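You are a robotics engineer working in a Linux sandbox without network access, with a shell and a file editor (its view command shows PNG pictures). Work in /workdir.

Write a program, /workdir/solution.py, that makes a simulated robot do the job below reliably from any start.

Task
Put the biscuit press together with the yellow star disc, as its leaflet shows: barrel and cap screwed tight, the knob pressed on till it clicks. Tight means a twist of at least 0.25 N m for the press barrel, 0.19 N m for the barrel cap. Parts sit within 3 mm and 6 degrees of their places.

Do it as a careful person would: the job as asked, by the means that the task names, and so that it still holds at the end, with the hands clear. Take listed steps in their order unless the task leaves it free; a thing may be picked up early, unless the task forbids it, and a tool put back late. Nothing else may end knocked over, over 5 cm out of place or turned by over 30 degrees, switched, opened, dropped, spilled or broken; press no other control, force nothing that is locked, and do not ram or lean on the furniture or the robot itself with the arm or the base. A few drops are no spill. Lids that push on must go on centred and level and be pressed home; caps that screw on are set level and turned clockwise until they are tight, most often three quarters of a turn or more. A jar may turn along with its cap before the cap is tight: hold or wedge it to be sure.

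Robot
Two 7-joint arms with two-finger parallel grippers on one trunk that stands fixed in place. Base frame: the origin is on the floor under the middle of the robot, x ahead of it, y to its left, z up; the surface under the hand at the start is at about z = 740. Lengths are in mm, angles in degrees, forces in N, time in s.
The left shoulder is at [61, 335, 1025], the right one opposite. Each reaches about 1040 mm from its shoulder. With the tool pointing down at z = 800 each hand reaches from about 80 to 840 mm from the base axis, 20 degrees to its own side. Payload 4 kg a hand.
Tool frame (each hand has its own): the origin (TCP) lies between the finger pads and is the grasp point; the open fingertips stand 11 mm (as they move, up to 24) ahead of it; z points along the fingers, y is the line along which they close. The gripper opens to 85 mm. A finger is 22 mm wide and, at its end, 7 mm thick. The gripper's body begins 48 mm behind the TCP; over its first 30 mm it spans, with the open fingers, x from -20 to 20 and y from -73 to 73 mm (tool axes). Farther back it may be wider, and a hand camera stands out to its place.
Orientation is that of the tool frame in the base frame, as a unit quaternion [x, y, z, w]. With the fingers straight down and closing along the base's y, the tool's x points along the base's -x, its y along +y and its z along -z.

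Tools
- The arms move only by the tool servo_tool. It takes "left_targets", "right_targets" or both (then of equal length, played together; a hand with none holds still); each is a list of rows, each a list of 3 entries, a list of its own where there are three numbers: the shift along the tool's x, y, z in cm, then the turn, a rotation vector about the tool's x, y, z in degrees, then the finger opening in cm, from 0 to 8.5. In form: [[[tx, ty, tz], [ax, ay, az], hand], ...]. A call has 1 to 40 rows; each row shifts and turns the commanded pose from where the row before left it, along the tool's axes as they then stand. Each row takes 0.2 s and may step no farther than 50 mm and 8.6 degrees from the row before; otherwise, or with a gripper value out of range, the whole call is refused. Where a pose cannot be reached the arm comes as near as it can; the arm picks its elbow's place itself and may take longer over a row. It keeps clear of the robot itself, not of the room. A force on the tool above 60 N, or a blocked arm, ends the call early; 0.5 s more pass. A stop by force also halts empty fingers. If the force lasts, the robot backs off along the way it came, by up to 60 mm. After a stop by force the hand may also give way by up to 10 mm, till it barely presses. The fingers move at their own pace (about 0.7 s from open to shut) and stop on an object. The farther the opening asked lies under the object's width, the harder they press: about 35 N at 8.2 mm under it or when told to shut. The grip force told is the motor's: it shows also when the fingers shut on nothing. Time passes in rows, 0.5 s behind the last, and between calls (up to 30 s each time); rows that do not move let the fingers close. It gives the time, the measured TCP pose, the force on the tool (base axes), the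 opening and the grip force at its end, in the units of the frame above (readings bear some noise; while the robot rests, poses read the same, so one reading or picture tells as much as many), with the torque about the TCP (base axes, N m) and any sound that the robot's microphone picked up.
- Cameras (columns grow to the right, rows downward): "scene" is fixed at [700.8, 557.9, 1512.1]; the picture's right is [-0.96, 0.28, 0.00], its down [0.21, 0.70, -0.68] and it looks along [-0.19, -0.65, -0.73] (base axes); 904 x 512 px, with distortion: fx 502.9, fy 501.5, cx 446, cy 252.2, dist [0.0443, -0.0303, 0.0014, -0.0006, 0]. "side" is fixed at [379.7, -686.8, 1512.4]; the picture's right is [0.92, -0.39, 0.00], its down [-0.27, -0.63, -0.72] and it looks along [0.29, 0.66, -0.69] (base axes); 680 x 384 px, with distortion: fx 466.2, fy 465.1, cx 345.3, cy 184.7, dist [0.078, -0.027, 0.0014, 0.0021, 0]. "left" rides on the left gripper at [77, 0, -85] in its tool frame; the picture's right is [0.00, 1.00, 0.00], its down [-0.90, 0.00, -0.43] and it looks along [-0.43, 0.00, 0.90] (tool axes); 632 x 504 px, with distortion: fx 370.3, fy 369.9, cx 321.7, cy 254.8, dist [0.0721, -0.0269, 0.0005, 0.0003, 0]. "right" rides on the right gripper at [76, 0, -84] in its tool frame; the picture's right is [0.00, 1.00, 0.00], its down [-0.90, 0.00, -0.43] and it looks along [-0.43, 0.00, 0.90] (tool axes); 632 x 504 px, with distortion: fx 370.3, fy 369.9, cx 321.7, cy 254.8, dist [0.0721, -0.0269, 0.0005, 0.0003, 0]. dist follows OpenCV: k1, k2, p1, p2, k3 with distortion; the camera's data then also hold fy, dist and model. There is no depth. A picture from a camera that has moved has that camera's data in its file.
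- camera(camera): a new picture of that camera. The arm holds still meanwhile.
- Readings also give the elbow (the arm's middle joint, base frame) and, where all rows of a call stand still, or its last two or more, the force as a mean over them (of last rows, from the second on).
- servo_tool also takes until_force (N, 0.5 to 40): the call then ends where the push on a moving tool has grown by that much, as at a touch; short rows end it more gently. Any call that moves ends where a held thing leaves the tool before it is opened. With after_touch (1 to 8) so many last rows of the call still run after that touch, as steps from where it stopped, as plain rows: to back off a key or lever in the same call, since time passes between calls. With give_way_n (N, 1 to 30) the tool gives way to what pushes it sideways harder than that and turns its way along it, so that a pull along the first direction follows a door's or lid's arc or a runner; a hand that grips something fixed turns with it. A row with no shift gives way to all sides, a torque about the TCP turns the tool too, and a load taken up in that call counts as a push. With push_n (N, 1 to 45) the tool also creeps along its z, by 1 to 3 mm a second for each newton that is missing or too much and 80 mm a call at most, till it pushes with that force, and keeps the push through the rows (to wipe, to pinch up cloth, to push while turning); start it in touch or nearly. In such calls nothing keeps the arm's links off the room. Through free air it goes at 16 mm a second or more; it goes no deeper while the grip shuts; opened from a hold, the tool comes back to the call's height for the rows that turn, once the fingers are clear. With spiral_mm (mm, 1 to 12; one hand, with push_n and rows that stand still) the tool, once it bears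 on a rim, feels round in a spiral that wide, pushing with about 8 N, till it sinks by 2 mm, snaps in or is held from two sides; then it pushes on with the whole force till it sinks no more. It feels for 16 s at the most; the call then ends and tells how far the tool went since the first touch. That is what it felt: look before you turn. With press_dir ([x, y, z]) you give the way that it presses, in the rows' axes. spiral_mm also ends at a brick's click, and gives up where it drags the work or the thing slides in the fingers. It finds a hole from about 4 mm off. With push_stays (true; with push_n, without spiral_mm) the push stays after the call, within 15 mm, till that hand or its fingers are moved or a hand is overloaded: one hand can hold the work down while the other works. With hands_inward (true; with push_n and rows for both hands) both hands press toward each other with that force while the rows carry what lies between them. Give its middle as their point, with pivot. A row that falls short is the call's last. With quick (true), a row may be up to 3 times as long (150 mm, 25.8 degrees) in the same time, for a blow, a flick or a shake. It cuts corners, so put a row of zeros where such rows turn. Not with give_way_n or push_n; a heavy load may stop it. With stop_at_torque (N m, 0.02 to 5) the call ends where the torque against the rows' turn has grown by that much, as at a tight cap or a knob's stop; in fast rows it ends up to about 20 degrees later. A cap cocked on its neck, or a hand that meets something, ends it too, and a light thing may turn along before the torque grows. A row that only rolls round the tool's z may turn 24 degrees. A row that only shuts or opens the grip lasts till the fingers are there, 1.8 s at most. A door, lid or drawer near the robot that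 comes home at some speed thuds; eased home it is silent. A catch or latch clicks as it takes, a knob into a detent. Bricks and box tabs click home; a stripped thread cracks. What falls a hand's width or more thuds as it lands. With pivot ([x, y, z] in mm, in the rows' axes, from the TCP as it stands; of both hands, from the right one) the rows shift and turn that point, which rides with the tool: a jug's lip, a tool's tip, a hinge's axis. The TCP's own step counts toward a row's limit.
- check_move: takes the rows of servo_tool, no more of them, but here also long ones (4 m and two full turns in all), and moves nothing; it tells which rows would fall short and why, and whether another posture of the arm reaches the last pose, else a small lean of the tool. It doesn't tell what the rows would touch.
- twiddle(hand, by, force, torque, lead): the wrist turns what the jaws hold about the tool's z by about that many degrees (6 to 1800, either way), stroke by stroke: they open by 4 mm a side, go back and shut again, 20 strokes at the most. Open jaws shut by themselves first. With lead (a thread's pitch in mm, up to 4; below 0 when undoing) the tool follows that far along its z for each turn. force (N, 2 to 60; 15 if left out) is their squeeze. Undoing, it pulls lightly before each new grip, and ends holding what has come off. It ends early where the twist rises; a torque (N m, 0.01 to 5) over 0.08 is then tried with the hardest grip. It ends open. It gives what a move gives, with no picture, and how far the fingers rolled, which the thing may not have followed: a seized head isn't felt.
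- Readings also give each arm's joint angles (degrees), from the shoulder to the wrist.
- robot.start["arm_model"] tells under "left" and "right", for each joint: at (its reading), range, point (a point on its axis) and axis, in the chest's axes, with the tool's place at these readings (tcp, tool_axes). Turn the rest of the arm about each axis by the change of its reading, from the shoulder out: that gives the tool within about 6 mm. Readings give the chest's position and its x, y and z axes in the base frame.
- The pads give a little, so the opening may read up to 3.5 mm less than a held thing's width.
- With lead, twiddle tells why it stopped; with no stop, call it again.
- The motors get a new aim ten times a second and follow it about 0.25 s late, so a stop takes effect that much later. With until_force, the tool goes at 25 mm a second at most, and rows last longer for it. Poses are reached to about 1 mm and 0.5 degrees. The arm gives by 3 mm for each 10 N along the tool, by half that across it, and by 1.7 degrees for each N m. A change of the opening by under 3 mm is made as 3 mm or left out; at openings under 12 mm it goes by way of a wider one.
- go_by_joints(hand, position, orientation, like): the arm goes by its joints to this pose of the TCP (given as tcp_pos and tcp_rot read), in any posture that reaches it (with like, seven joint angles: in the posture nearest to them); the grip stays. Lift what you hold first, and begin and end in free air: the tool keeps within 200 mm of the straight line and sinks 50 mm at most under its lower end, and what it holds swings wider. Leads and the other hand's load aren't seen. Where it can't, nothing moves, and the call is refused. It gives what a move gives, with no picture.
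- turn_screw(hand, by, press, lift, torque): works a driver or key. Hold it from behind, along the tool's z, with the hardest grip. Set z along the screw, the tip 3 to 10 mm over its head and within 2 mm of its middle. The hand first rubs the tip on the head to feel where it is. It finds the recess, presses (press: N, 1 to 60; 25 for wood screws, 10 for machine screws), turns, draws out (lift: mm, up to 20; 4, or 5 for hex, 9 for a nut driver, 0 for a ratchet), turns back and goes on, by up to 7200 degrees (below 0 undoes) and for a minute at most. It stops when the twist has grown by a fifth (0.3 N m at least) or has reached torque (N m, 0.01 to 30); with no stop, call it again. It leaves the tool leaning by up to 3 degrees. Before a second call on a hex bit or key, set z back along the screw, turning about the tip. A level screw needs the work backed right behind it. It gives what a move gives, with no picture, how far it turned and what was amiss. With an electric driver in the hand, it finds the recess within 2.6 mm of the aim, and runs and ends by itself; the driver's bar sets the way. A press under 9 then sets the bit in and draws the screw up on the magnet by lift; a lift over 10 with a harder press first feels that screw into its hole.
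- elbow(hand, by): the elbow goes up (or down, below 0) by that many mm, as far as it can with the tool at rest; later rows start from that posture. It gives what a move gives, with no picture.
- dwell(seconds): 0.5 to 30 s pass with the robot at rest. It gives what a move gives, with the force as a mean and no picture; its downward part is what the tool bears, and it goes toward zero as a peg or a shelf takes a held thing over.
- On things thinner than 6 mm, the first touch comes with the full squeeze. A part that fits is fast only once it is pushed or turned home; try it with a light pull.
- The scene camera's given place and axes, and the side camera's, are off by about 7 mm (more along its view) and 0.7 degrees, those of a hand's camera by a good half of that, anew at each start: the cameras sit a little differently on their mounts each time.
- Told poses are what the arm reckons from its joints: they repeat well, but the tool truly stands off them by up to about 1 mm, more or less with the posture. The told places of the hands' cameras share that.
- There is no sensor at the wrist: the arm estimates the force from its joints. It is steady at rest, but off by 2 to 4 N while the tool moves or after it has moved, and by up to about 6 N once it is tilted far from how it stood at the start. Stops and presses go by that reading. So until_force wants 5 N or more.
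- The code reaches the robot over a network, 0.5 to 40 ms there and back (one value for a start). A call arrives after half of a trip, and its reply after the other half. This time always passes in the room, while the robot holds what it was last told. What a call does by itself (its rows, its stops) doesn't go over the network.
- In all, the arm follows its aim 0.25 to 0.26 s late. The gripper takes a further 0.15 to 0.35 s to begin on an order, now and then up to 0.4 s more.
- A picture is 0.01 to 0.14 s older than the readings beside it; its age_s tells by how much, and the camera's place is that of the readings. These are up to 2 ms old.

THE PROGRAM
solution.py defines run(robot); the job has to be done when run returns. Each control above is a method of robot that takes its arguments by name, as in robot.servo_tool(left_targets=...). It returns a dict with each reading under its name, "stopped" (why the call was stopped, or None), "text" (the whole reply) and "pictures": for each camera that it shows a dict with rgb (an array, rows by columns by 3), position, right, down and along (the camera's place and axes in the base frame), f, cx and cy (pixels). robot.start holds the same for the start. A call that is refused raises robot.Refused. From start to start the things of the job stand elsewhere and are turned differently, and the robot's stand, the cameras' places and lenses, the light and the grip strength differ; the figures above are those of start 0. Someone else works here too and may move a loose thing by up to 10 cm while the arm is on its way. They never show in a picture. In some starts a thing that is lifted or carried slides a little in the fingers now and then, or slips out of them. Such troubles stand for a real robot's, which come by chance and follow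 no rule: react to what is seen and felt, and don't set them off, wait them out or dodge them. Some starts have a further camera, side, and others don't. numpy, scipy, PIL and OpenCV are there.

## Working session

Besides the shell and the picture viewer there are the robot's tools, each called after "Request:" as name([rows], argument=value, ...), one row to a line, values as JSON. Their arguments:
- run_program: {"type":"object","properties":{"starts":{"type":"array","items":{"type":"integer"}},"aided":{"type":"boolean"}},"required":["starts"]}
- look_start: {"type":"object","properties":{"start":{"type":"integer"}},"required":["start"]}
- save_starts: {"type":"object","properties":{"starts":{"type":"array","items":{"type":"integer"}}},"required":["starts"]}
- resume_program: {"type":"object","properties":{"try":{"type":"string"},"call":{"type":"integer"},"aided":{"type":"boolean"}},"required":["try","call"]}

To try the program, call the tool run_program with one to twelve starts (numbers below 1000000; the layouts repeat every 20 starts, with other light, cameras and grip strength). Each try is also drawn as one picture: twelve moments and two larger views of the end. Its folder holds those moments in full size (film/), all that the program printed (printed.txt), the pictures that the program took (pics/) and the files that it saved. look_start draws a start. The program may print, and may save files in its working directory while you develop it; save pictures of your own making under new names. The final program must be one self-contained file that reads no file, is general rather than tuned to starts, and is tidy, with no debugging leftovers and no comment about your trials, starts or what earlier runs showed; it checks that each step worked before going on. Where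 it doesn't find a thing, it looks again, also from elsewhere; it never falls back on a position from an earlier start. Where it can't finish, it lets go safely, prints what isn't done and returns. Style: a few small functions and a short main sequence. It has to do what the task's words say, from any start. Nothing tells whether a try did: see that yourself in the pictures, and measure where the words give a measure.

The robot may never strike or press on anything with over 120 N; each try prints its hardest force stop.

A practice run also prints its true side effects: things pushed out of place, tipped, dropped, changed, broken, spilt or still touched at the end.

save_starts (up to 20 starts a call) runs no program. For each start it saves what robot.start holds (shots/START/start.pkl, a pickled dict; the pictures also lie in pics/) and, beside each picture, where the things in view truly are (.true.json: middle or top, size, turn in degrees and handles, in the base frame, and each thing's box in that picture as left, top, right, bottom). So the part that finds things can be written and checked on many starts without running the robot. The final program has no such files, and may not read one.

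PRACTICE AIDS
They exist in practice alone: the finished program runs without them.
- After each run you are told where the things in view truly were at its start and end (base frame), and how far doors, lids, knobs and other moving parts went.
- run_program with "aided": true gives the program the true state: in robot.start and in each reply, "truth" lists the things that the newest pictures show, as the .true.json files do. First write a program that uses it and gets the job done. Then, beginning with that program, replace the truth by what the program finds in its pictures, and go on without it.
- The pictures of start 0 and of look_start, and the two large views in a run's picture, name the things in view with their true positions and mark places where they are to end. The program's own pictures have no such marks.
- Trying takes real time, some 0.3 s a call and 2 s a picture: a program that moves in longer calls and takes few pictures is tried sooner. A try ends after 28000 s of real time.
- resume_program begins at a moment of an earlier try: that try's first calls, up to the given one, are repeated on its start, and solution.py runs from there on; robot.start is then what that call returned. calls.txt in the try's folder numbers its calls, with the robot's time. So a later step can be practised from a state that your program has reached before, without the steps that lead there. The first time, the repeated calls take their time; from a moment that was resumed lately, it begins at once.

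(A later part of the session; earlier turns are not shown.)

```bash
cd /workdir && ls -la . src dev runs && cat src/10_geometry.py
```

```text
.:
total 40
drwxr-xr-x  8 agent agent 4096 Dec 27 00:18 .
drwxr-xr-x 22 root  root  4096 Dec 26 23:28 ..
drwxr-xr-x  2 agent agent 4096 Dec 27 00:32 dev
drwxr-xr-x  2 agent agent 4096 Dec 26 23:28 pics
drwxr-xr-x 16 agent agent 4096 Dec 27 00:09 runs
drwxr-xr-x 22 agent agent 4096 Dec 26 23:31 shots
-rw-r--r--  1 agent agent 5303 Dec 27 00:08 solution.py
drwxr-xr-x  2 agent agent 4096 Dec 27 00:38 src
drwxr-xr-x  3 agent agent 4096 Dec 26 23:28 start0

dev:
total 6260
drwxr-xr-x 2 agent agent    4096 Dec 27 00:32 .
drwxr-xr-x 8 agent agent    4096 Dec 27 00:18 ..
-rw-r--r-- 1 agent agent   15927 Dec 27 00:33 all.py
-rw-r--r-- 1 agent agent    1253 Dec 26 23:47 cam.py
-rw-r--r-- 1 agent agent     903 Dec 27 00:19 data.py
-rw-r--r-- 1 agent agent     576 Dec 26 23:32 layouts.py
-rw-r--r-- 1 agent agent    3542 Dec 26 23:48 lib0.py
-rw-r--r-- 1 agent agent    1930 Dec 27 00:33 load.py
-rw-r--r-- 1 agent agent 2417646 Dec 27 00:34 m1.png
-rw-r--r-- 1 agent agent 1104223 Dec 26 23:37 m2.png
-rw-r--r-- 1 agent agent 2811573 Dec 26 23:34 m3.png
-rw-r--r-- 1 agent agent     898 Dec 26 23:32 mont.py
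-rw-r--r-- 1 agent agent    1773 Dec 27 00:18 t1.py
-rw-r--r-- 1 agent agent    1165 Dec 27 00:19 t2.py
-rw-r--r-- 1 agent agent    1261 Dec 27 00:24 t3.py
-rw-r--r-- 1 agent agent     813 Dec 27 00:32 t4.py
-rw-r--r-- 1 agent agent    3988 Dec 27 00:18 v0.py

runs:
total 64
drwxr-xr-x 16 agent agent 4096 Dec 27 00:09 .
drwxr-xr-x  8 agent agent 4096 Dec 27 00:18 ..
drwxr-xr-x  4 agent agent 4096 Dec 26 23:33 002_start0
drwxr-xr-x  4 agent agent 4096 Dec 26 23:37 003_start5
drwxr-xr-x  4 agent agent 4096 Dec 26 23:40 004_start5
drwxr-xr-x  4 agent agent 4096 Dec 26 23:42 005_start5
drwxr-xr-x  4 agent agent 4096 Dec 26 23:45 006_start5
drwxr-xr-x  4 agent agent 4096 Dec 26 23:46 007_start0
drwxr-xr-x  4 agent agent 4096 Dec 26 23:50 008_start5
drwxr-xr-x  4 agent agent 4096 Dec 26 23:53 009_start5
drwxr-xr-x  4 agent agent 4096 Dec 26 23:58 010_start5
drwxr-xr-x  4 agent agent 4096 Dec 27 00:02 011_start5
drwxr-xr-x  4 agent agent 4096 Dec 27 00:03 012_start5
drwxr-xr-x  4 agent agent 4096 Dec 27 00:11 013_start18
drwxr-xr-x  4 agent agent 4096 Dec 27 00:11 013_start38
drwxr-xr-x  4 agent agent 4096 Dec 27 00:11 013_start58

src:
total 52
drwxr-xr-x 2 agent agent  4096 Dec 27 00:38 .
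drwxr-xr-x 8 agent agent  4096 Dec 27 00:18 ..
-rw-r--r-- 1 agent agent  5591 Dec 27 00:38 10_geometry.py
-rw-r--r-- 1 agent agent 12781 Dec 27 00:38 20_vision.py
-rw-r--r-- 1 agent agent  5833 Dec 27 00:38 30_arm.py
-rw-r--r-- 1 agent agent  9679 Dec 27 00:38 40_table.py
"""Puts the biscuit press together: foot, yellow disc, barrel, plunger, cap, knob.

Lengths are in mm and angles in degrees. Poses are given in the base frame, lowered so
that the table is at z = 0. A part's pose is the middle of its underside, z along its axis.
"""
import copy
import functools
import itertools
from collections import namedtuple

import cv2
import numpy as np
from scipy.spatial.transform import Rotation

X, Y, UP = np.eye(3)
DOWN = np.diag([-1.0, 1.0, -1.0])


class Trouble(Exception):
    """A move or a step did not come out as meant."""


# ---------------------------------------------------------------- geometry

def unit(v):
    return v / (np.linalg.norm(v) + 1e-12)


def flat(v):
    return np.asarray(v) * [1, 1, 0]


def spin(rotvec):
    return cv2.Rodrigues(np.radians(np.asarray(rotvec, float)))[0]


def rotvec_of(R):
    return Rotation.from_matrix(R).as_rotvec(degrees=True)


def angle(a, b):
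    return np.degrees(np.arctan2(np.linalg.norm(np.cross(a, b)), a @ b))


def swing(a, b):
    """The rotation vector of the shortest turn from direction a to direction b."""
    return unit(np.cross(a, b)) * angle(a, b)


def bearing(v):
    return np.degrees(np.arctan2(v[1], v[0]))


class Pose:
    def __init__(self, p, R=np.eye(3)):
        self.p, self.R, self.axis = np.array(p, float), R, R[:, 2]

    def __matmul__(self, other):
        if isinstance(other, Pose):
            return Pose(self @ other.p, self.R @ other.R)
        return self.p + np.asarray(other) @ self.R.T

    def inv(self):
        return Pose(-self.R.T @ self.p, self.R.T)

    def shifted(self, v):
        return Pose(self.p + v, self.R)

    def turned(self, rotvec, about):
        turn = spin(rotvec)
        return Pose(about + turn @ (self.p - about), turn @ self.R)


# ---------------------------------------------------------------- the parts

# pieces: convex bodies of revolution, as (height, radius) rings; hue: None for white or clear;
# grip: height at which it is held; over: how far the fingertips pass that point;
# seat: height of its underside in the finished press; rests: (tilt, height) on the table.
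TEAL, YELLOW, ORANGE = (160, 200), (47, 66), (12, 26)
Part = namedtuple('Part', 'name hue pieces width grip over seat rests')
FOOT = Part('foot', TEAL, (((0, 28.75), (24.4, 28.75)),), 57.6, 12, 8, 0, ((0, 0),))
DISC = Part('yellow disc', YELLOW, (((0, 23.3), (5, 23.3)),), 46.3, 2.5, 2, 12, ((0, 19), (0, 0)))
BARREL = Part('barrel', None, (((0, 23.3), (115, 23.3)),), 46.5, 102, 10, 17, ((90, 23.3), (0, 0)))
PLUNGER = Part('plunger', None, (((0, 19.5), (10, 19.5)), ((10, 5), (136, 5)), ((136, 3.5), (147, 3.5))),
               10, 131, 8, 17, ((0, 0), (96.5, 18.3)))
CAP = Part('cap', TEAL, (((0, 28.4), (14, 28.4)), ((14, 10), (20, 10))), 56.8, 7, 5, 122, ((0, 0),))
KNOB = Part('knob', ORANGE, (((0, 12), (14, 12)), ((12, 12), (17, 18), (25, 18), (29, 15))),
            35.6, 21, 10, 154, ((0, 0),))
PARTS = (FOOT, DISC, BARREL, PLUNGER, CAP, KNOB)


def height_of(part):
    return part.pieces[-1][-1][0]


def radius_of(part):
    return max(r for piece in part.pieces for _, r in piece)


def middle_of(part, pose):
    return pose @ (UP * height_of(part) / 2)


def rings(piece, count=64):
    a = np.arange(count) * 2 * np.pi / count
    return np.concatenate([np.c_[r * np.cos(a), r * np.sin(a), np.full(count, z)] for z, r in piece])


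@functools.cache
def body_of(part):
    """Points all over the part, about a centimetre apart."""
    levels = []
    for heights, radii in (np.transpose(piece) for piece in part.pieces):
        for z in np.linspace(heights[0], heights[-1], int(np.ptp(heights) / 12) + 2):
            levels.append((z, np.interp(z, heights, radii)))
    return rings(levels + [(height_of(part), radius_of(part) / 8)], 16)


def fingertip(opening):
    """How far the fingertips stand ahead of the TCP."""
    return np.interp(opening, [10, 36, 47, 58, 85], [24.2, 22.9, 21.5, 19.4, 11])


def hand_boxes(opening):
    """The hand as boxes (low corner, high corner) in the tool frame; the four finger boxes come first."""
    y, z = opening / 2, fingertip(opening)
    finger = [((-11, y, z - 14), (11, y + 8, z)), ((-14, y, z - 48), (14, y + 17, z - 14))]
    mirrored = [((a[0], -b[1], a[2]), (b[0], -a[1], b[2])) for a, b in finger]
    knuckle = max(y + 31, 58)
    return np.array(finger + mirrored + [
        ((-20, y, -95), (20, knuckle, z - 42)), ((-20, -knuckle, -95), (20, -y, z - 42)),
        ((-20, -50, -100), (20, 50, -48)), ((-54, -20, -120), (0, 20, -82)),
        ((-40, -40, -310), (40, 40, -100)), ((35, -48, -170), (80, 48, -135)),
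        ((70, -15, -115), (102, 15, -83))], float)


def corners(boxes):
    pick = np.array(list(itertools.product((False, True), repeat=3)))
    return np.where(pick, boxes[..., 1:, :], boxes[..., :1, :]).reshape(-1, 3)


def gap(boxes, tool, points):
    """The least distance between boxes that ride on the tool and points in the room."""
    local = (points[np.hypot(*(points - tool.p).T[:2]) < 260] - tool.p) @ tool.R
    out = np.maximum(boxes[:, :1] - local, local - boxes[:, 1:]).clip(0)
    return np.sqrt((out ** 2).sum(2).min(initial=1e4))


def overreach(boxes, tool):
    """How far the hand stands into the back of the table, where the leaflets lean."""
    x, _, z = (tool @ corners(boxes)).T
    return np.max((x - 0.3 * z - 745)[z < 290], initial=0)


def hand_turn(yaw, lean=0):
    """The tool's orientation: fingers down, leaned about the closing line, then turned about the vertical."""
    return spin(UP * yaw) @ spin(Y * lean) @ DOWN
```

```bash
cd /workdir && cat src/20_vision.py
```

```text
# ---------------------------------------------------------------- seeing

def sample(image, uv):
    uv = np.atleast_3d(uv.astype(np.float32).T).T
    return cv2.remap(image, uv[..., 0], uv[..., 1], cv2.INTER_LINEAR, borderMode=cv2.BORDER_REPLICATE)


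def camera_pose(picture, table):
    axes = np.array([picture['right'], picture['down'], picture['along']]).T
    return Pose(np.array(picture['position']) - UP * table, Rotation.from_matrix(axes).as_matrix())


class View:
    """One picture of a hand camera, with the camera's and the tool's pose."""

    def __init__(self, picture, arm):
        rgb = picture['rgb'].astype(np.float32)
        pixels = rgb[:300:4, ::4].reshape(-1, 3) + 1
        self.rgb = rgb / np.median(pixels / pixels.mean(1, keepdims=True), axis=0).astype(np.float32)
        self.told = camera_pose(picture, arm.table)
        self.camera, self.tool = self.told @ arm.camera_error, self.told @ arm.mount.inv()
        self.K = np.array([[picture['f'], 0, picture['cx']],
                           [0, picture.get('fy', picture['f']), picture['cy']], [0, 0, 1]])
        self.dist = np.array(picture.get('dist', np.zeros(5)), float)
        self.doubt, self.maps = arm.camera_doubt, {}
        self.clear = np.zeros(rgb.shape[:2], np.uint8)
        self.clear[4:-22, 4:-4] = 1
        for box in hand_boxes(arm.opening)[:6]:
            self.hide(self.tool @ corners(np.maximum(box, [-99, -99, -40])))

    def project(self, points):
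        q = (points - self.camera.p) @ self.camera.R
        x, y = np.moveaxis(q[..., :2] / np.maximum(q[..., 2:], 1), -1, 0).clip(-1.3, 1.3)
        k1, k2, p1, p2, k3 = self.dist
        r = x * x + y * y
        grow = 1 + r * (k1 + r * (k2 + r * k3))
        xy = np.stack([x * grow + 2 * p1 * x * y + p2 * (r + 2 * x * x),
                       y * grow + 2 * p2 * x * y + p1 * (r + 2 * y * y)], -1)
        return xy * self.K.diagonal()[:2] + self.K[:2, 2]

    def on_level(self, uv, z):
        """Where the ray through a pixel meets the height z."""
        ray = self.camera.R @ np.append(cv2.undistortPoints(uv.reshape(1, 1, 2), self.K, self.dist), 1)
        return self.camera.p + ray * (z - self.camera.p[2]) / ray[2]

    def hide(self, points):
        """Marks the picture as blocked by the convex body with these corners."""
        hull = cv2.convexHull(self.project(points).round().astype(np.int32))
        cv2.fillConvexPoly(self.clear, hull, 0)

    def behind(self, things):
        """This view, blocked by the given (part, pose) pairs."""
        view = copy.copy(self)
        view.clear = self.clear.copy()
        for part, pose in things:
            for piece in part.pieces:
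                view.hide(pose @ rings([(z, r + 1.5) for z, r in piece], 24))
        return view

    def shows(self, uv):
        return sample(self.clear, uv).reshape(uv.shape[:-1]) > 0

    def likeness(self, hue):
        """How much each pixel looks like a part of this hue, or like a pale one."""
        if hue not in self.maps:
            rgb = cv2.GaussianBlur(self.rgb, (0, 0), 0.7)
            low, high = rgb.min(2), rgb.max(2)
            if hue is None:
                self.maps[hue] = np.log(low + 20)
            else:
                hues = cv2.cvtColor(rgb, cv2.COLOR_RGB2HSV)[..., 0]
                self.maps[hue] = (high - low) / (high + 25) * np.exp(-0.5 * ((hues - hues.clip(*hue)) / 6) ** 2)
        return self.maps[hue]

    def from_above(self, image, z):
        """An image of this view, laid onto the grid of table spots at height z."""
        uv = self.project(SPOTS + UP * z)
        return sample(image, uv), self.shows(uv)


CELL = 4
SPOTS = np.stack(np.meshgrid(np.arange(240, 880, CELL), np.arange(-560, 480, CELL), [0], indexing='ij'), -1)[:, :, 0]
Sight = namedtuple('Sight', 'pose score share')


def outline(view, part, pose, spacing=2.5):
    """Points of the part's silhouette (part frame) and their outward normals in the picture."""
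    hulls = []
    for piece in part.pieces:
        points = rings(piece)
        uv = view.project(pose @ points).astype(np.float32)
        order = cv2.convexHull(uv, returnPoints=False)[:, 0]
        step = np.roll(uv[order], -1, 0) - uv[order]
        length = np.linalg.norm(step, axis=1) + 1e-6
        hulls.append((points[order], uv[order], step, length, step[:, ::-1] * [1, -1] / length[:, None]))
    found = []
    for points, uv, step, length, normal in hulls:
        ends = np.cumsum(length)
        along = np.arange(0, ends[-1], spacing)
        i = np.searchsorted(ends, along)
        part_way = (1 - (ends[i] - along) / length[i])[:, None]
        at = uv[i] + step[i] * part_way
        free = np.ones(len(at), bool)
        for _, other, _, _, out in hulls:
            if other is not uv:
                free &= (at @ out.T - (other * out).sum(1)).max(1) > 2
        on_part = points[i] + (np.roll(points, -1, 0) - points)[i] * part_way
        found.append(np.c_[on_part, normal[i]][free])
    found = np.concatenate(found)
    return found[:, :3], found[:, 3:]


def edges(view, part, pose, reach):
    """Outline points and normals, the edge found by each, and whether it is seen and whether it is sharp."""
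    points, normal = outline(view, part, pose)
    uv = view.project(pose @ points)
    steps = np.arange(-reach - 2.5, reach + 2.6, 0.5)
    lines = uv[:, None] + normal[:, None] * steps[:, None]
    level = sample(view.likeness(part.hue), lines)
    fall = level[:, 2:-8] - level[:, 8:-2]
    crest = (fall >= cv2.dilate(fall, np.ones((1, 5)))) & (fall > np.maximum(0.05, 0.25 * fall.max(1, keepdims=True)))
    crest[:, [0, -1]] = False
    best = np.argmax(crest * (fall if part.hue else np.arange(fall.shape[1])), axis=1)
    each = np.arange(len(best))
    across = sample(view.rgb, lines)[each[:, None], best[:, None] + np.arange(11)]
    across = across - across[:, -2:].mean(1, keepdims=True)
    inner = across[:, :2].mean(1)
    inside = np.einsum('ijk,ik->ij', across, inner) / ((inner ** 2).sum(1, keepdims=True) + 1e-3)
    offset = steps[best + 5] + ((inside.clip(-0.2, 1.2).sum(1) - 5.5) / 2).clip(-1, 1)
    seen = view.shows(uv - normal * 2)
    return points, normal, uv + normal * offset[:, None], seen, seen & crest.any(1)


def misfit(view, pose, points, normal, edge):
    return ((view.project(pose @ points) - edge) * normal).sum(1)


def solve(residuals, x, scale, rounds=3):
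    """Robust least squares. x counts in standard deviations and is drawn to zero."""
    for _ in range(rounds):
        r = residuals(x)
        J = np.stack([(residuals(x + step) - r) / 0.01 for step in 0.01 * np.eye(len(x))], 1)
        weighted = J.T / (1 + (r / scale) ** 2)
        x = x - np.linalg.solve(weighted @ J + np.eye(len(x)), weighted @ r + x)
    return x


def fit(view, part, guess, slack, axes=np.eye(3), reaches=(5, 3, 2)):
    """Fits the part's silhouette. slack: how far it may shift and turn along and about the given axes."""
    slack, x = np.array(slack, float), np.zeros(6)
    pivot = guess @ (UP * part.grip)

    def placed(x):
        return guess.turned(axes @ (x * slack)[3:], pivot).shifted(axes @ (x * slack)[:3])

    for reach in reaches:
        points, normal, edge, seen, sharp = edges(view, part, placed(x), reach)
        if sharp.sum() < 8:
            return Sight(guess, 0, seen.mean())
        found = points[sharp], normal[sharp], edge[sharp]
        x = solve(lambda x: misfit(view, placed(x), *found), x, reach / 3)
    good = np.abs(misfit(view, placed(x), *found)) < 1
    plausible = np.exp(-0.3 * max(np.abs(x).max() - 2.5, 0) ** 2)
    return Sight(placed(x), plausible * good.sum() / seen.sum(), seen.mean())


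def slide(view, part, guess, radius):
    """Shifts the guess over the table, within radius, to where its outline best meets edges."""
    if ('slope', part.hue) not in view.maps:
        smooth = cv2.GaussianBlur(view.likeness(part.hue), (0, 0), 1.3)
        view.maps['slope', part.hue] = cv2.merge(np.gradient(smooth)[::-1])
    middle = middle_of(part, guess)
    scale = view.K[0, 0] / np.linalg.norm(middle - view.camera.p)
    points, normal = outline(view, part, guess, 5 * scale)
    steps = np.linspace(-radius * scale, radius * scale, 2 * int(min(radius * scale / 2, 20)) + 3)
    shifts = np.stack(np.meshgrid(steps, steps), -1).reshape(-1, 2)
    uv = view.project(guess @ points) + shifts[:, None]
    slope = sample(view.maps['slope', part.hue], uv) * view.shows(uv)[..., None]
    outward = -np.einsum('ijk,jk->ij', slope, normal)
    along = np.abs(np.einsum('ijk,jk->ij', slope, normal[:, ::-1] * [1, -1]))
    strength = np.tanh((outward - along).clip(0) / 0.03).mean(1)
    best = np.argmax(strength)
    return strength[best], guess.shifted(view.on_level(view.project(middle) + shifts[best], middle[2]) - middle)


def has_colour(view, part, pose):
    """Whether the inside of the outline suits the part: its hue or none, and open only in the foot."""
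    points, normal = outline(view, part, pose)
    within = view.project(pose @ points) - 2.5 * normal
    within = within[view.shows(within)]
    if len(within) < 10:
        return False
    if part.hue is None:
        rgb = sample(view.rgb, within)[0]
        return np.percentile(np.ptp(rgb, axis=1) / (rgb.max(1) + 25), 60) < 0.2
    if np.median(sample(view.likeness(part.hue), within)) < 0.22:
        return False
    if part not in (FOOT, CAP):
        return True
    inner, rim = (view.project(pose @ rings([ring])) for ring in ((13, 15), (part.pieces[0][1][0], 26.5)))
    teal = view.likeness(TEAL) * (view.rgb.max(2) + 25)
    inner, rim = (sample(teal, uv)[0][view.shows(uv)] for uv in (inner, rim))
    return min(len(inner), len(rim)) > 20 and (np.mean(inner < 0.5 * np.percentile(rim, 60)) > 0.2) == (part is FOOT)


def in_view(view, part, pose):
    """The share of the part that the picture would show."""
    return view.shows(view.project(pose @ body_of(part))).mean()


def refit(view, part, guess, radius=12):
    """The part resting as in guess, but up to radius away from it."""
    if in_view(view, part, guess) < 0.3:
        return Sight(guess, 0, 0)
    lying = abs(guess.axis[2]) < 0.7
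    sight = fit(view, part, slide(view, part, guess, radius)[1], [10, 10, view.doubt, 0, 0, 8 * lying])
    ray = middle_of(part, sight.pose) - view.camera.p
    level = sight.pose.shifted(ray * (guess.p[2] - sight.pose.p[2]) / ray[2])
    return Sight(level, sight.score * has_colour(view, part, sight.pose), sight.share)


def blobs(view, part, count):
    """Spots on the table that stand out in the part's colour, the strongest first."""
    level, shown = view.from_above(view.likeness(part.hue), 15)
    weight = shown.astype(np.float32)
    near, wide = (cv2.GaussianBlur(level * weight, (0, 0), s / CELL) / (cv2.GaussianBlur(weight, (0, 0), s / CELL) + 1e-3)
                  for s in (13, 34))
    rise = (near - wide) * weight
    peak = (rise >= cv2.dilate(rise, np.ones((13, 13)))) & (rise > 0.03)
    return SPOTS[peak][np.argsort(-rise[peak])][:count]


def search(view, part):
    """All places where this picture seems to show the part at rest, the likeliest first."""
    guesses = []
    for spot, (tilt, z) in itertools.product(blobs(view, part, 6 if part.hue else 14), part.rests):
        lying = 45 < tilt < 135
        back = min(height_of(part) / 2, part.pieces[0][-1][0] / 2)
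        tries = []
        for yaw in range(0, 180 if part is BARREL else 360, 12) if lying else [0]:
            R = spin(UP * yaw) @ spin(Y * tilt)
            tries.append(slide(view, part, Pose(spot + UP * z - flat(R[:, 2]) * back, R), 15 + 0.4 * back * lying))
        guesses.append(max(tries, key=lambda t: t[0]))
    guesses.sort(key=lambda t: -t[0])
    sights = [refit(view, part, pose, 8) for strength, pose in guesses[:4] if strength > 0.2]
    return sorted((s for s in sights if s.share > 0.6), key=lambda s: -s.score)


def camera_error_from(sightings):
    """The offset of a camera from its told place that makes all (view, pose) sightings of the foot agree."""
    found = []
    for view, pose in sightings:
        points, normal, edge, _, sharp = edges(view, FOOT, pose, 2)
        found.append((copy.copy(view), points[sharp], normal[sharp], edge[sharp]))
    middle = np.median([flat(pose.p) for _, pose in sightings], axis=0)

    def unpack(x):
        return Pose(x[:3] * [4, 4, 7], spin(x[3:6] * 0.4)), Pose(middle + [10 * x[6], 10 * x[7], 0])

    def residuals(x):
        error, foot = unpack(x)
        for view, *_ in found:
            view.camera = view.told @ error
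        return np.concatenate([misfit(view, foot, *rest) / 4 for view, *rest in found])

    x = solve(residuals, solve(residuals, np.zeros(8), 10), 0.2)
    return *unpack(x), 4 * np.percentile(np.abs(residuals(x)), 85)
```

```bash
cd /workdir && cat src/30_arm.py
```

```text
# ---------------------------------------------------------------- one arm

class Arm:
    WRIST, NEAREST, FARTHEST = 309.5, 335, 712

    def __init__(self, robot, side):
        self.robot, self.side, self.reply = robot, side, robot.start
        self.sign = 1 if side == 'left' else -1
        self.table, self.asked = 740.0, 85.0
        self.shoulder = np.array([61, 335 * self.sign, 1025 - self.table])
        self.mount = self.pose.inv() @ camera_pose(robot.start['pictures'][side], self.table)
        self.camera_error, self.camera_doubt = Pose([0, 0, 0]), 7
        self.part = self.hold = None

    def read(self, name):
        return np.array(self.reply[f'{self.side}_{name}'], float)

    @property
    def pose(self):
        return Pose(self.read('tcp_pos') - UP * self.table, Rotation.from_quat(self.read('tcp_rot')).as_matrix())

    @property
    def opening(self):
        return float(self.read('gripper_width'))

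    def grips(self, width):
        return width - 4 < self.opening < width + 3

    def boxes(self, opening=None):
        """The hand, with what it holds."""
        boxes = hand_boxes(self.asked if opening is None else opening)
        if not self.part:
            return boxes
        held = self.hold @ body_of(self.part)
        return np.concatenate([hand_boxes(self.part.width), [[held.min(0), held.max(0)]]])

    def look(self):
        return View(self.robot.camera(camera=self.side)['pictures'][self.side], self)

    def stretch(self, tool):
        return tool.p - self.WRIST * tool.axis - self.shoulder

    def roll(self, tool):
        """The wrist's roll: 0 with the camera toward the shoulder, growing the way that the wrist has room."""
        upright = spin(swing(tool.axis, -UP)) @ tool.R
        return (self.sign * (bearing(-upright[:, 0]) - bearing(tool.p - self.shoulder)) + 35) % 360 - 35

    def reaches(self, tool):
        return self.NEAREST < np.linalg.norm(self.stretch(tool)) < self.FARTHEST and 20 < self.roll(tool) < 300

    def drawn_in(self, tool):
        """The pose, pulled level toward the shoulder as far as the arm's length demands."""
        out = self.stretch(tool)
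        over = np.linalg.norm(flat(out)) - np.sqrt((self.FARTHEST + 10) ** 2 - out[2] ** 2)
        return tool.shifted(-unit(flat(out)) * max(over, 0))

    def between(self, start, goal, step, turn):
        """Poses from after start up to goal, turning the way round that the wrist can follow."""
        ends = []
        for tool in (start, goal):
            yaw = bearing(tool.p - self.shoulder) + self.sign * self.roll(tool)
            ends.append(np.r_[tool.p, yaw, rotvec_of(spin(-UP * yaw) @ tool.R @ DOWN)])
        change = ends[1] - ends[0]
        count = int(max(np.linalg.norm(change[:3]) / step, np.linalg.norm(change[3:]) / turn)) + 1
        way = [ends[0] + change * i / count for i in range(1, count)]
        return [self.drawn_in(Pose(x[:3], spin(UP * x[3]) @ spin(x[4:]) @ DOWN)) for x in way] + [goal]

    def rows(self, goals, step=38, turn=7.5, longest=(48, 8.4)):
        rows, last = [], self.pose
        for goal in goals:
            for pose in self.between(last, goal, step, turn):
                change, last = last.inv() @ pose, pose
                shift, rotvec = change.p, rotvec_of(change.R)
                count = int(max(np.linalg.norm(shift) / longest[0], np.linalg.norm(rotvec) / longest[1])) + 1
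                for i in range(count):
                    rows.append([list(spin(rotvec * i / count).T @ shift / count / 10), list(rotvec / count), self.asked / 10])
            rows.append([[0, 0, 0], [0, 0, 0], self.asked / 10])
        return rows

    def can(self, goals):
        rows = self.rows(goals, 140, 28, (999, 99))[:40]
        return 'every row is in reach' in self.robot.check_move(**{self.side + '_targets': rows})['text']

    def send(self, rows, **stops):
        """Plays the rows; tells whether they were stopped."""
        for i in range(0, len(rows), 40):
            self.reply = self.robot.servo_tool(**{self.side + '_targets': rows[i:i + 40]}, **stops)
            if self.part and not self.grips(self.part.width):
                raise Trouble(f'the {self.part.name} slipped out of the fingers')
            if self.reply['stopped']:
                return True
        return False

    def miss(self, goal):
        """How far the tool stands from the goal; a degree counts as 1.5 mm."""
        error = goal.inv() @ self.pose
        return max(np.linalg.norm(error.p), 1.5 * np.linalg.norm(rotvec_of(error.R)))

    def move(self, *goals, within=6, **stops):
        """Goes through the goals and trims the last one till the tool is within that many mm."""
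        for _ in range(3):
            if self.send(self.rows(goals), **stops):
                raise Trouble(f'the {self.side} arm was stopped: {self.reply["stopped"]}')
            goals = goals[-1:]
            if self.miss(goals[0]) > 25 or self.miss(goals[0]) < within:
                break
        if self.miss(goals[0]) > 8:
            raise Trouble(f'the {self.side} arm fell short')

    def rise(self, by):
        self.send(self.rows([self.drawn_in(self.pose.shifted(UP * by))], step=20))

    def touch(self, depth, force=6):
        """Lowers the tool till it meets something; tells whether it did."""
        return self.send(self.rows([self.pose.shifted(-UP * depth)], step=max(1.5, depth / 38)), until_force=force)

    def fingers(self, opening):
        self.asked = float(np.clip(opening, 0, 85))
        self.send([[[0, 0, 0], [0, 0, 0], self.asked / 10]])
        self.send([[[0, 0, 0], [0, 0, 0], self.asked / 10]])

    def let_go(self, opening):
        self.part = self.hold = None
        self.fingers(opening)

    def parking(self):
        return Pose([330, 410 * self.sign, 270], hand_turn(120 * self.sign))
```

```bash
cd /workdir && cat src/40_table.py; cat dev/load.py; cat dev/data.py
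```

```text
# ---------------------------------------------------------------- the table: what is where, and the ways over it

LOOKOUTS = ((630, -240), (630, 130), (480, -60), (740, -60), (540, -400), (480, 240), (740, -330), (740, 260), (340, 0))
SURE = 0.68


class Table:
    def __init__(self, robot):
        self.arms = [Arm(robot, 'left'), Arm(robot, 'right')]
        self.places, self.hints, self.fitted = {}, [], []
        self.clutter = np.zeros((0, 3))
        self.holder = None

    def other(self, arm):
        return self.arms[arm is self.arms[0]]

    def missing(self):
        elsewhere = [*self.places, *self.fitted, *(arm.part for arm in self.arms)]
        return [part for part in PARTS if part not in elsewhere]

    def lose(self, part, near):
        self.places.pop(part, None)
        self.hints.append(flat(near))

    def seat(self, part):
        return self.places[FOOT].shifted(UP * part.seat)

    def things(self, but=()):
        """(part, pose) of all parts on the table, the fitted ones included."""
        things = list(self.places.items()) + [(part, self.seat(part)) for part in self.fitted if FOOT in self.places]
        return [thing for thing in things if thing[0] not in but]

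    def model(self, part):
        """What to look for: once the cap is on, it shows together with the foot."""
        if part is FOOT and CAP in self.fitted:
            return FOOT._replace(name='press', pieces=FOOT.pieces + (tuple((z + CAP.seat, r) for z, r in CAP.pieces[0]),))
        return part

    def obstacles(self, arm, but=()):
        other = self.other(arm)
        hand = np.concatenate([np.linspace(corners(box)[:4], corners(box)[4:], 6).reshape(-1, 3) for box in other.boxes()])
        return np.concatenate([self.clutter, other.pose @ hand] + [pose @ body_of(part) for part, pose in self.things(but)])

    def unblocked(self, view, arm, part, pose):
        """The view without what stands between the camera and this part."""
        def distance(thing):
            return np.linalg.norm(middle_of(*thing) - view.camera.p)

        others = self.things([part] + self.fitted * (part is FOOT))
        held = [(arm.part, view.tool @ arm.hold)] if arm.part else []
        return view.behind(held + [thing for thing in others if distance(thing) < distance((part, pose))])

    def look(self, arm):
        """Takes a picture, brings the places of the parts in it up to date and drops those that are gone."""
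        view = arm.look()
        for part, pose in list(self.places.items()):
            model, part_view = self.model(part), self.unblocked(view, arm, part, pose)
            if in_view(part_view, model, pose) < 0.7 or np.linalg.norm(pose.p - view.camera.p) > 450:
                continue
            sight = refit(part_view, model, pose, 15 + view.doubt)
            if sight.score < 0.5:
                sights = [s for s in search(part_view, model) if np.linalg.norm(s.pose.p - pose.p) < 190]
                sight = sights[0] if sights and sights[0].score > 0.85 else sight
            if sight.score > 0.6:
                self.places[part] = sight.pose
            elif sight.score < 0.3:
                self.lose(part, pose.p)
        return view

    def see(self, arm, view, part, least=0.6):
        """The exact pose of a part that should be in this view."""
        if self.missing():
            raise Trouble(f'the {self.missing()[0].name} is no longer where it was')
        pose = self.places[part]
        sight = refit(self.unblocked(view, arm, part, pose), self.model(part), pose, 8 + 2 * view.doubt)
        if sight.score < least or sight.share < 0.3:
            self.lose(part, pose.p)
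            raise Trouble(f'the {part.name} is not seen where it was')
        self.places[part] = sight.pose
        return sight.pose

    def route(self, arm, goal, opening=None):
        """Up, over and down to the goal, no higher than the things on the way demand."""
        start, points, boxes = arm.pose, self.obstacles(arm), arm.boxes(opening)
        floor = max([190 if part in (FOOT, PLUNGER, BARREL) else 60 for part in self.missing()], default=0)
        allowed = max(overreach(boxes, start), overreach(boxes, goal)) + 5
        for z in range(50, 400, 25):
            ends = [arm.drawn_in(tool.shifted(UP * max(z - tool.p[2], 0))) for tool in (start, goal)]
            if all(gap(boxes, tool, points) > 22 and (tool @ corners(boxes))[:, 2].min() > floor + 25
                   and overreach(boxes, tool) < allowed for tool in ends[:1] + arm.between(*ends, 25, 12)):
                break
        return [tool for tool, end in zip(ends, (start, goal)) if tool.p[2] > end.p[2] + 1] + [goal]

    def park(self, arm):
        if arm.miss(arm.parking()) > 30:
            arm.move(*self.route(arm, arm.parking()), within=25)

    def go(self, arm, goal, opening=None):
        if self.other(arm) is not self.holder:
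            self.park(self.other(arm))
        way = self.route(arm, goal, max(arm.asked, opening or 0))
        if opening is not None:
            arm.asked = opening
        arm.move(*way)

    def effort(self, arm, tool):
        """A rough price for taking this pose: travel, lean and a strained arm count."""
        stretch = np.linalg.norm(arm.stretch(tool))
        return (np.linalg.norm(tool.p - arm.pose.p) / 60 + abs(arm.roll(tool) - arm.roll(arm.pose)) / 60
                + abs(arm.roll(tool) - 150) / 40 + angle(tool.axis, -UP) / 3 + max(stretch - 660, 400 - stretch, 0) / 10)

    def choose(self, options, what):
        """The cheapest of the (price, arm, poses, ...) options whose poses the arm can really go through."""
        for price, arm, poses, *rest in sorted(options, key=lambda option: option[0])[:12]:
            if arm.can(self.route(arm, poses[0]) + list(poses[1:])):
                return arm, poses, *rest
        raise Trouble(f'no way to {what}')

    def look_over(self, spot, earlier):
        """Looks at a spot from high up, from another side than the earlier views."""
        options = []
        for arm, yaw, lean in itertools.product(self.arms, range(0, 360, 20), (0, 15, -15, 30, -30)):
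            R = hand_turn(yaw, lean)
            camera = np.r_[spot[:2], 0] - R @ unit(np.array([-0.28, 0, 1])) * 400
            tool = Pose(camera - R @ arm.mount.p, R)
            if arm.reaches(tool) and tool.p[2] > 240 and not overreach(arm.boxes(), tool):
                same = sum(max(150 - np.linalg.norm(camera - view.camera.p), 0) for view in earlier)
                options.append((self.effort(arm, tool) + same / 5 + 40 * bool(arm.part), arm, [tool]))
        arm, (tool,) = self.choose(options, 'look over the table')
        self.go(arm, tool, None if arm.part else 85)
        view = self.look(arm)
        return view.behind([(arm.part, view.tool @ arm.hold)] if arm.part else [])

    def survey(self, views=()):
        """Looks for the missing parts till each shows at the same place in two pictures."""
        views, guesses = list(views), {part: [] for part in PARTS}
        spots = itertools.cycle(LOOKOUTS)
        for turn in range(24):
            unsure = [self.weigh(part, guesses[part], views) for part in self.missing()]
            if not self.missing():
                self.hints.clear()
                return self.note_clutter(views)
            unsure = [spot for spot in unsure if spot is not None and turn >= 2 and turn % 3]
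            spot = self.hints.pop() if self.hints else unsure[0] if unsure else next(spots)
            views.append(self.look_over(np.clip(spot[:2], (330, -450), (760, 350)), views))
        raise Trouble(f'the {self.missing()[0].name} is nowhere to be seen')

    def weigh(self, part, guesses, views):
        """Tests all guesses for a part in all views. Places the part, or gives the spot worth another look."""
        model = self.model(part)
        for view in views:
            if ('searched', part) not in view.maps:
                view.maps['searched', part] = True
                guesses += [(s.pose, {}) for s in search(view, model) if s.score > 0.55 and not any(
                    np.linalg.norm(flat(middle_of(part, s.pose) - middle_of(*thing))) < 25 for thing in self.things())]
        for (pose, sights), view in itertools.product(guesses, views):
            if view not in sights:
                sights[view] = refit(view, model, pose, 12 + 2 * view.doubt)
        support = [sum(s.share * (s.score - 0.5) for s in sights.values() if s.share > 0.6) for _, sights in guesses]
        if max(support, default=0) <= 0:
            return None
        pose, sights = guesses[np.argmax(support)]
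        good = [s for s in sights.values() if s.share > 0.6 and s.score > SURE]
        if len(good) > 1:
            self.places[part] = max(good, key=lambda s: s.score * s.share).pose
            return None
        return middle_of(part, pose)

    def note_clutter(self, views):
        """Keeps the spots where something coloured lies that is no part of the press."""
        if len(self.clutter) or not views:
            return
        votes = np.zeros(SPOTS.shape[:2])
        for view in views:
            chroma, shown = view.from_above(np.ptp(view.rgb, axis=2) / (view.rgb.max(2) + 25), 15)
            votes += np.where(chroma > 0.17, 1, -0.9) * shown
        spots = SPOTS[::2, ::2][cv2.morphologyEx(np.uint8(votes > 0), cv2.MORPH_OPEN, np.ones((3, 3)))[::2, ::2] > 0]
        for part, pose in self.things():
            body = pose @ body_of(part)
            spots = spots[np.linalg.norm(spots[:, None] - flat(body), axis=2).min(1) > (4 if part is DISC else 22)]
        self.clutter = spots + UP * 22 * (spots[:, :1] < 760) if len(spots) else spots


import glob,sys,types
sys.path.insert(0,'/workdir/dev')
S=types.ModuleType('S')
exec(compile(''.join(open(f).read() for f in sorted(glob.glob('/workdir/src/[0-9]*.py'))),'/workdir/dev/all.py','exec'),S.__dict__)
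open('/workdir/dev/all.py','w').write(''.join(open(f).read() for f in sorted(glob.glob('/workdir/src/[0-9]*.py'))))
globals().update({k:v for k,v in S.__dict__.items() if not k.startswith('__')})
np.set_printoptions(precision=2,suppress=True,linewidth=200)
NAMES={'foot':'biscuit press foot','yellow disc':'yellow star disc','barrel':'press barrel','plunger':'press plunger','cap':'barrel cap','knob':'plunger knob'}
def truth_of(tr,part):
    for t in tr if isinstance(tr,list) else tr['things']:
        if t['name']==NAMES[part.name]: return t
def view_of(e,fix=None):
    tool=Pose(np.array(e['p'])-UP*740,Rotation.from_quat(e['q']).as_matrix())
    arm=types.SimpleNamespace(table=740,camera_error=fix or Pose([0,0,0]),mount=tool.inv()@camera_pose(e['pic'],740),opening=e['w'],camera_doubt=0 if fix else 5)
    v=View(e['pic'],arm); v.raw=e['pic']['rgb']; return v
def overlay(v,items,crop=None,k=1,mask=True):
    im=v.raw[...,::-1].copy()
    if mask: im[(v.clear==0)]=im[(v.clear==0)]*0.7+np.array([60,0,0])
    x0=y0=0
    if crop is not None:
        uv=np.concatenate([v.project(p@body_of(part)) for part,p in items]); x0,y0=np.maximum(uv.min(0)-crop,0).astype(int); x1,y1=np.maximum(uv.max(0)+crop,[x0+5,y0+5]).astype(int); im=im[y0:y1,x0:x1]
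        if im.size==0: return np.zeros((10,10,3),np.uint8)
    im=cv2.resize(im,None,fx=k,fy=k,interpolation=cv2.INTER_CUBIC)
    for part,p in items:
        pts,n,e,seen,sharp=edges(v,part,p,2); uv=v.project(p@pts); good=sharp&(np.abs(misfit(v,p,pts,n,e))<1)
        for q,g,s in zip(uv,good,seen):
            cv2.circle(im,tuple(int(round(a)) for a in (q-[x0,y0]+0.5)*k-0.5),1 if k>1 else 0,(0,255,0) if g else (0,0,255) if s else (255,0,0),-1)
    return im
import pickle,json,numpy as np,glob
def pictures():
    out=[]
    for s in range(20):
        st=pickle.load(open(f'/workdir/shots/{s}/start.pkl','rb'))
        tr={}
        for f in glob.glob(f'/workdir/shots/{s}/pics/*.true.json'):
            for t in json.load(open(f))['things']: tr[(t['name'],tuple(t['centre']))]=t
        for side in ('left','right'):
            out.append(dict(tag=f's{s}{side[0]}',side=side,pic=st['pictures'][side],p=np.array(st[side+'_tcp_pos']),q=st[side+'_tcp_rot'],w=st[side+'_gripper_width'],truth=list(tr.values())))
    from scipy.spatial.transform import Rotation as Rot
    for s in (18,38,58):
        for i,e in enumerate(pickle.load(open(f'/workdir/runs/013_start{s}/log.pkl','rb'))):
            out.append(dict(tag=f'r{s}_{i}',side=e['side'],pic=e['pic'],p=e['p'],q=Rot.from_matrix(e['R']).as_quat(),w=e['w'],truth=e['truth'],name=e['name']))
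    return out
```

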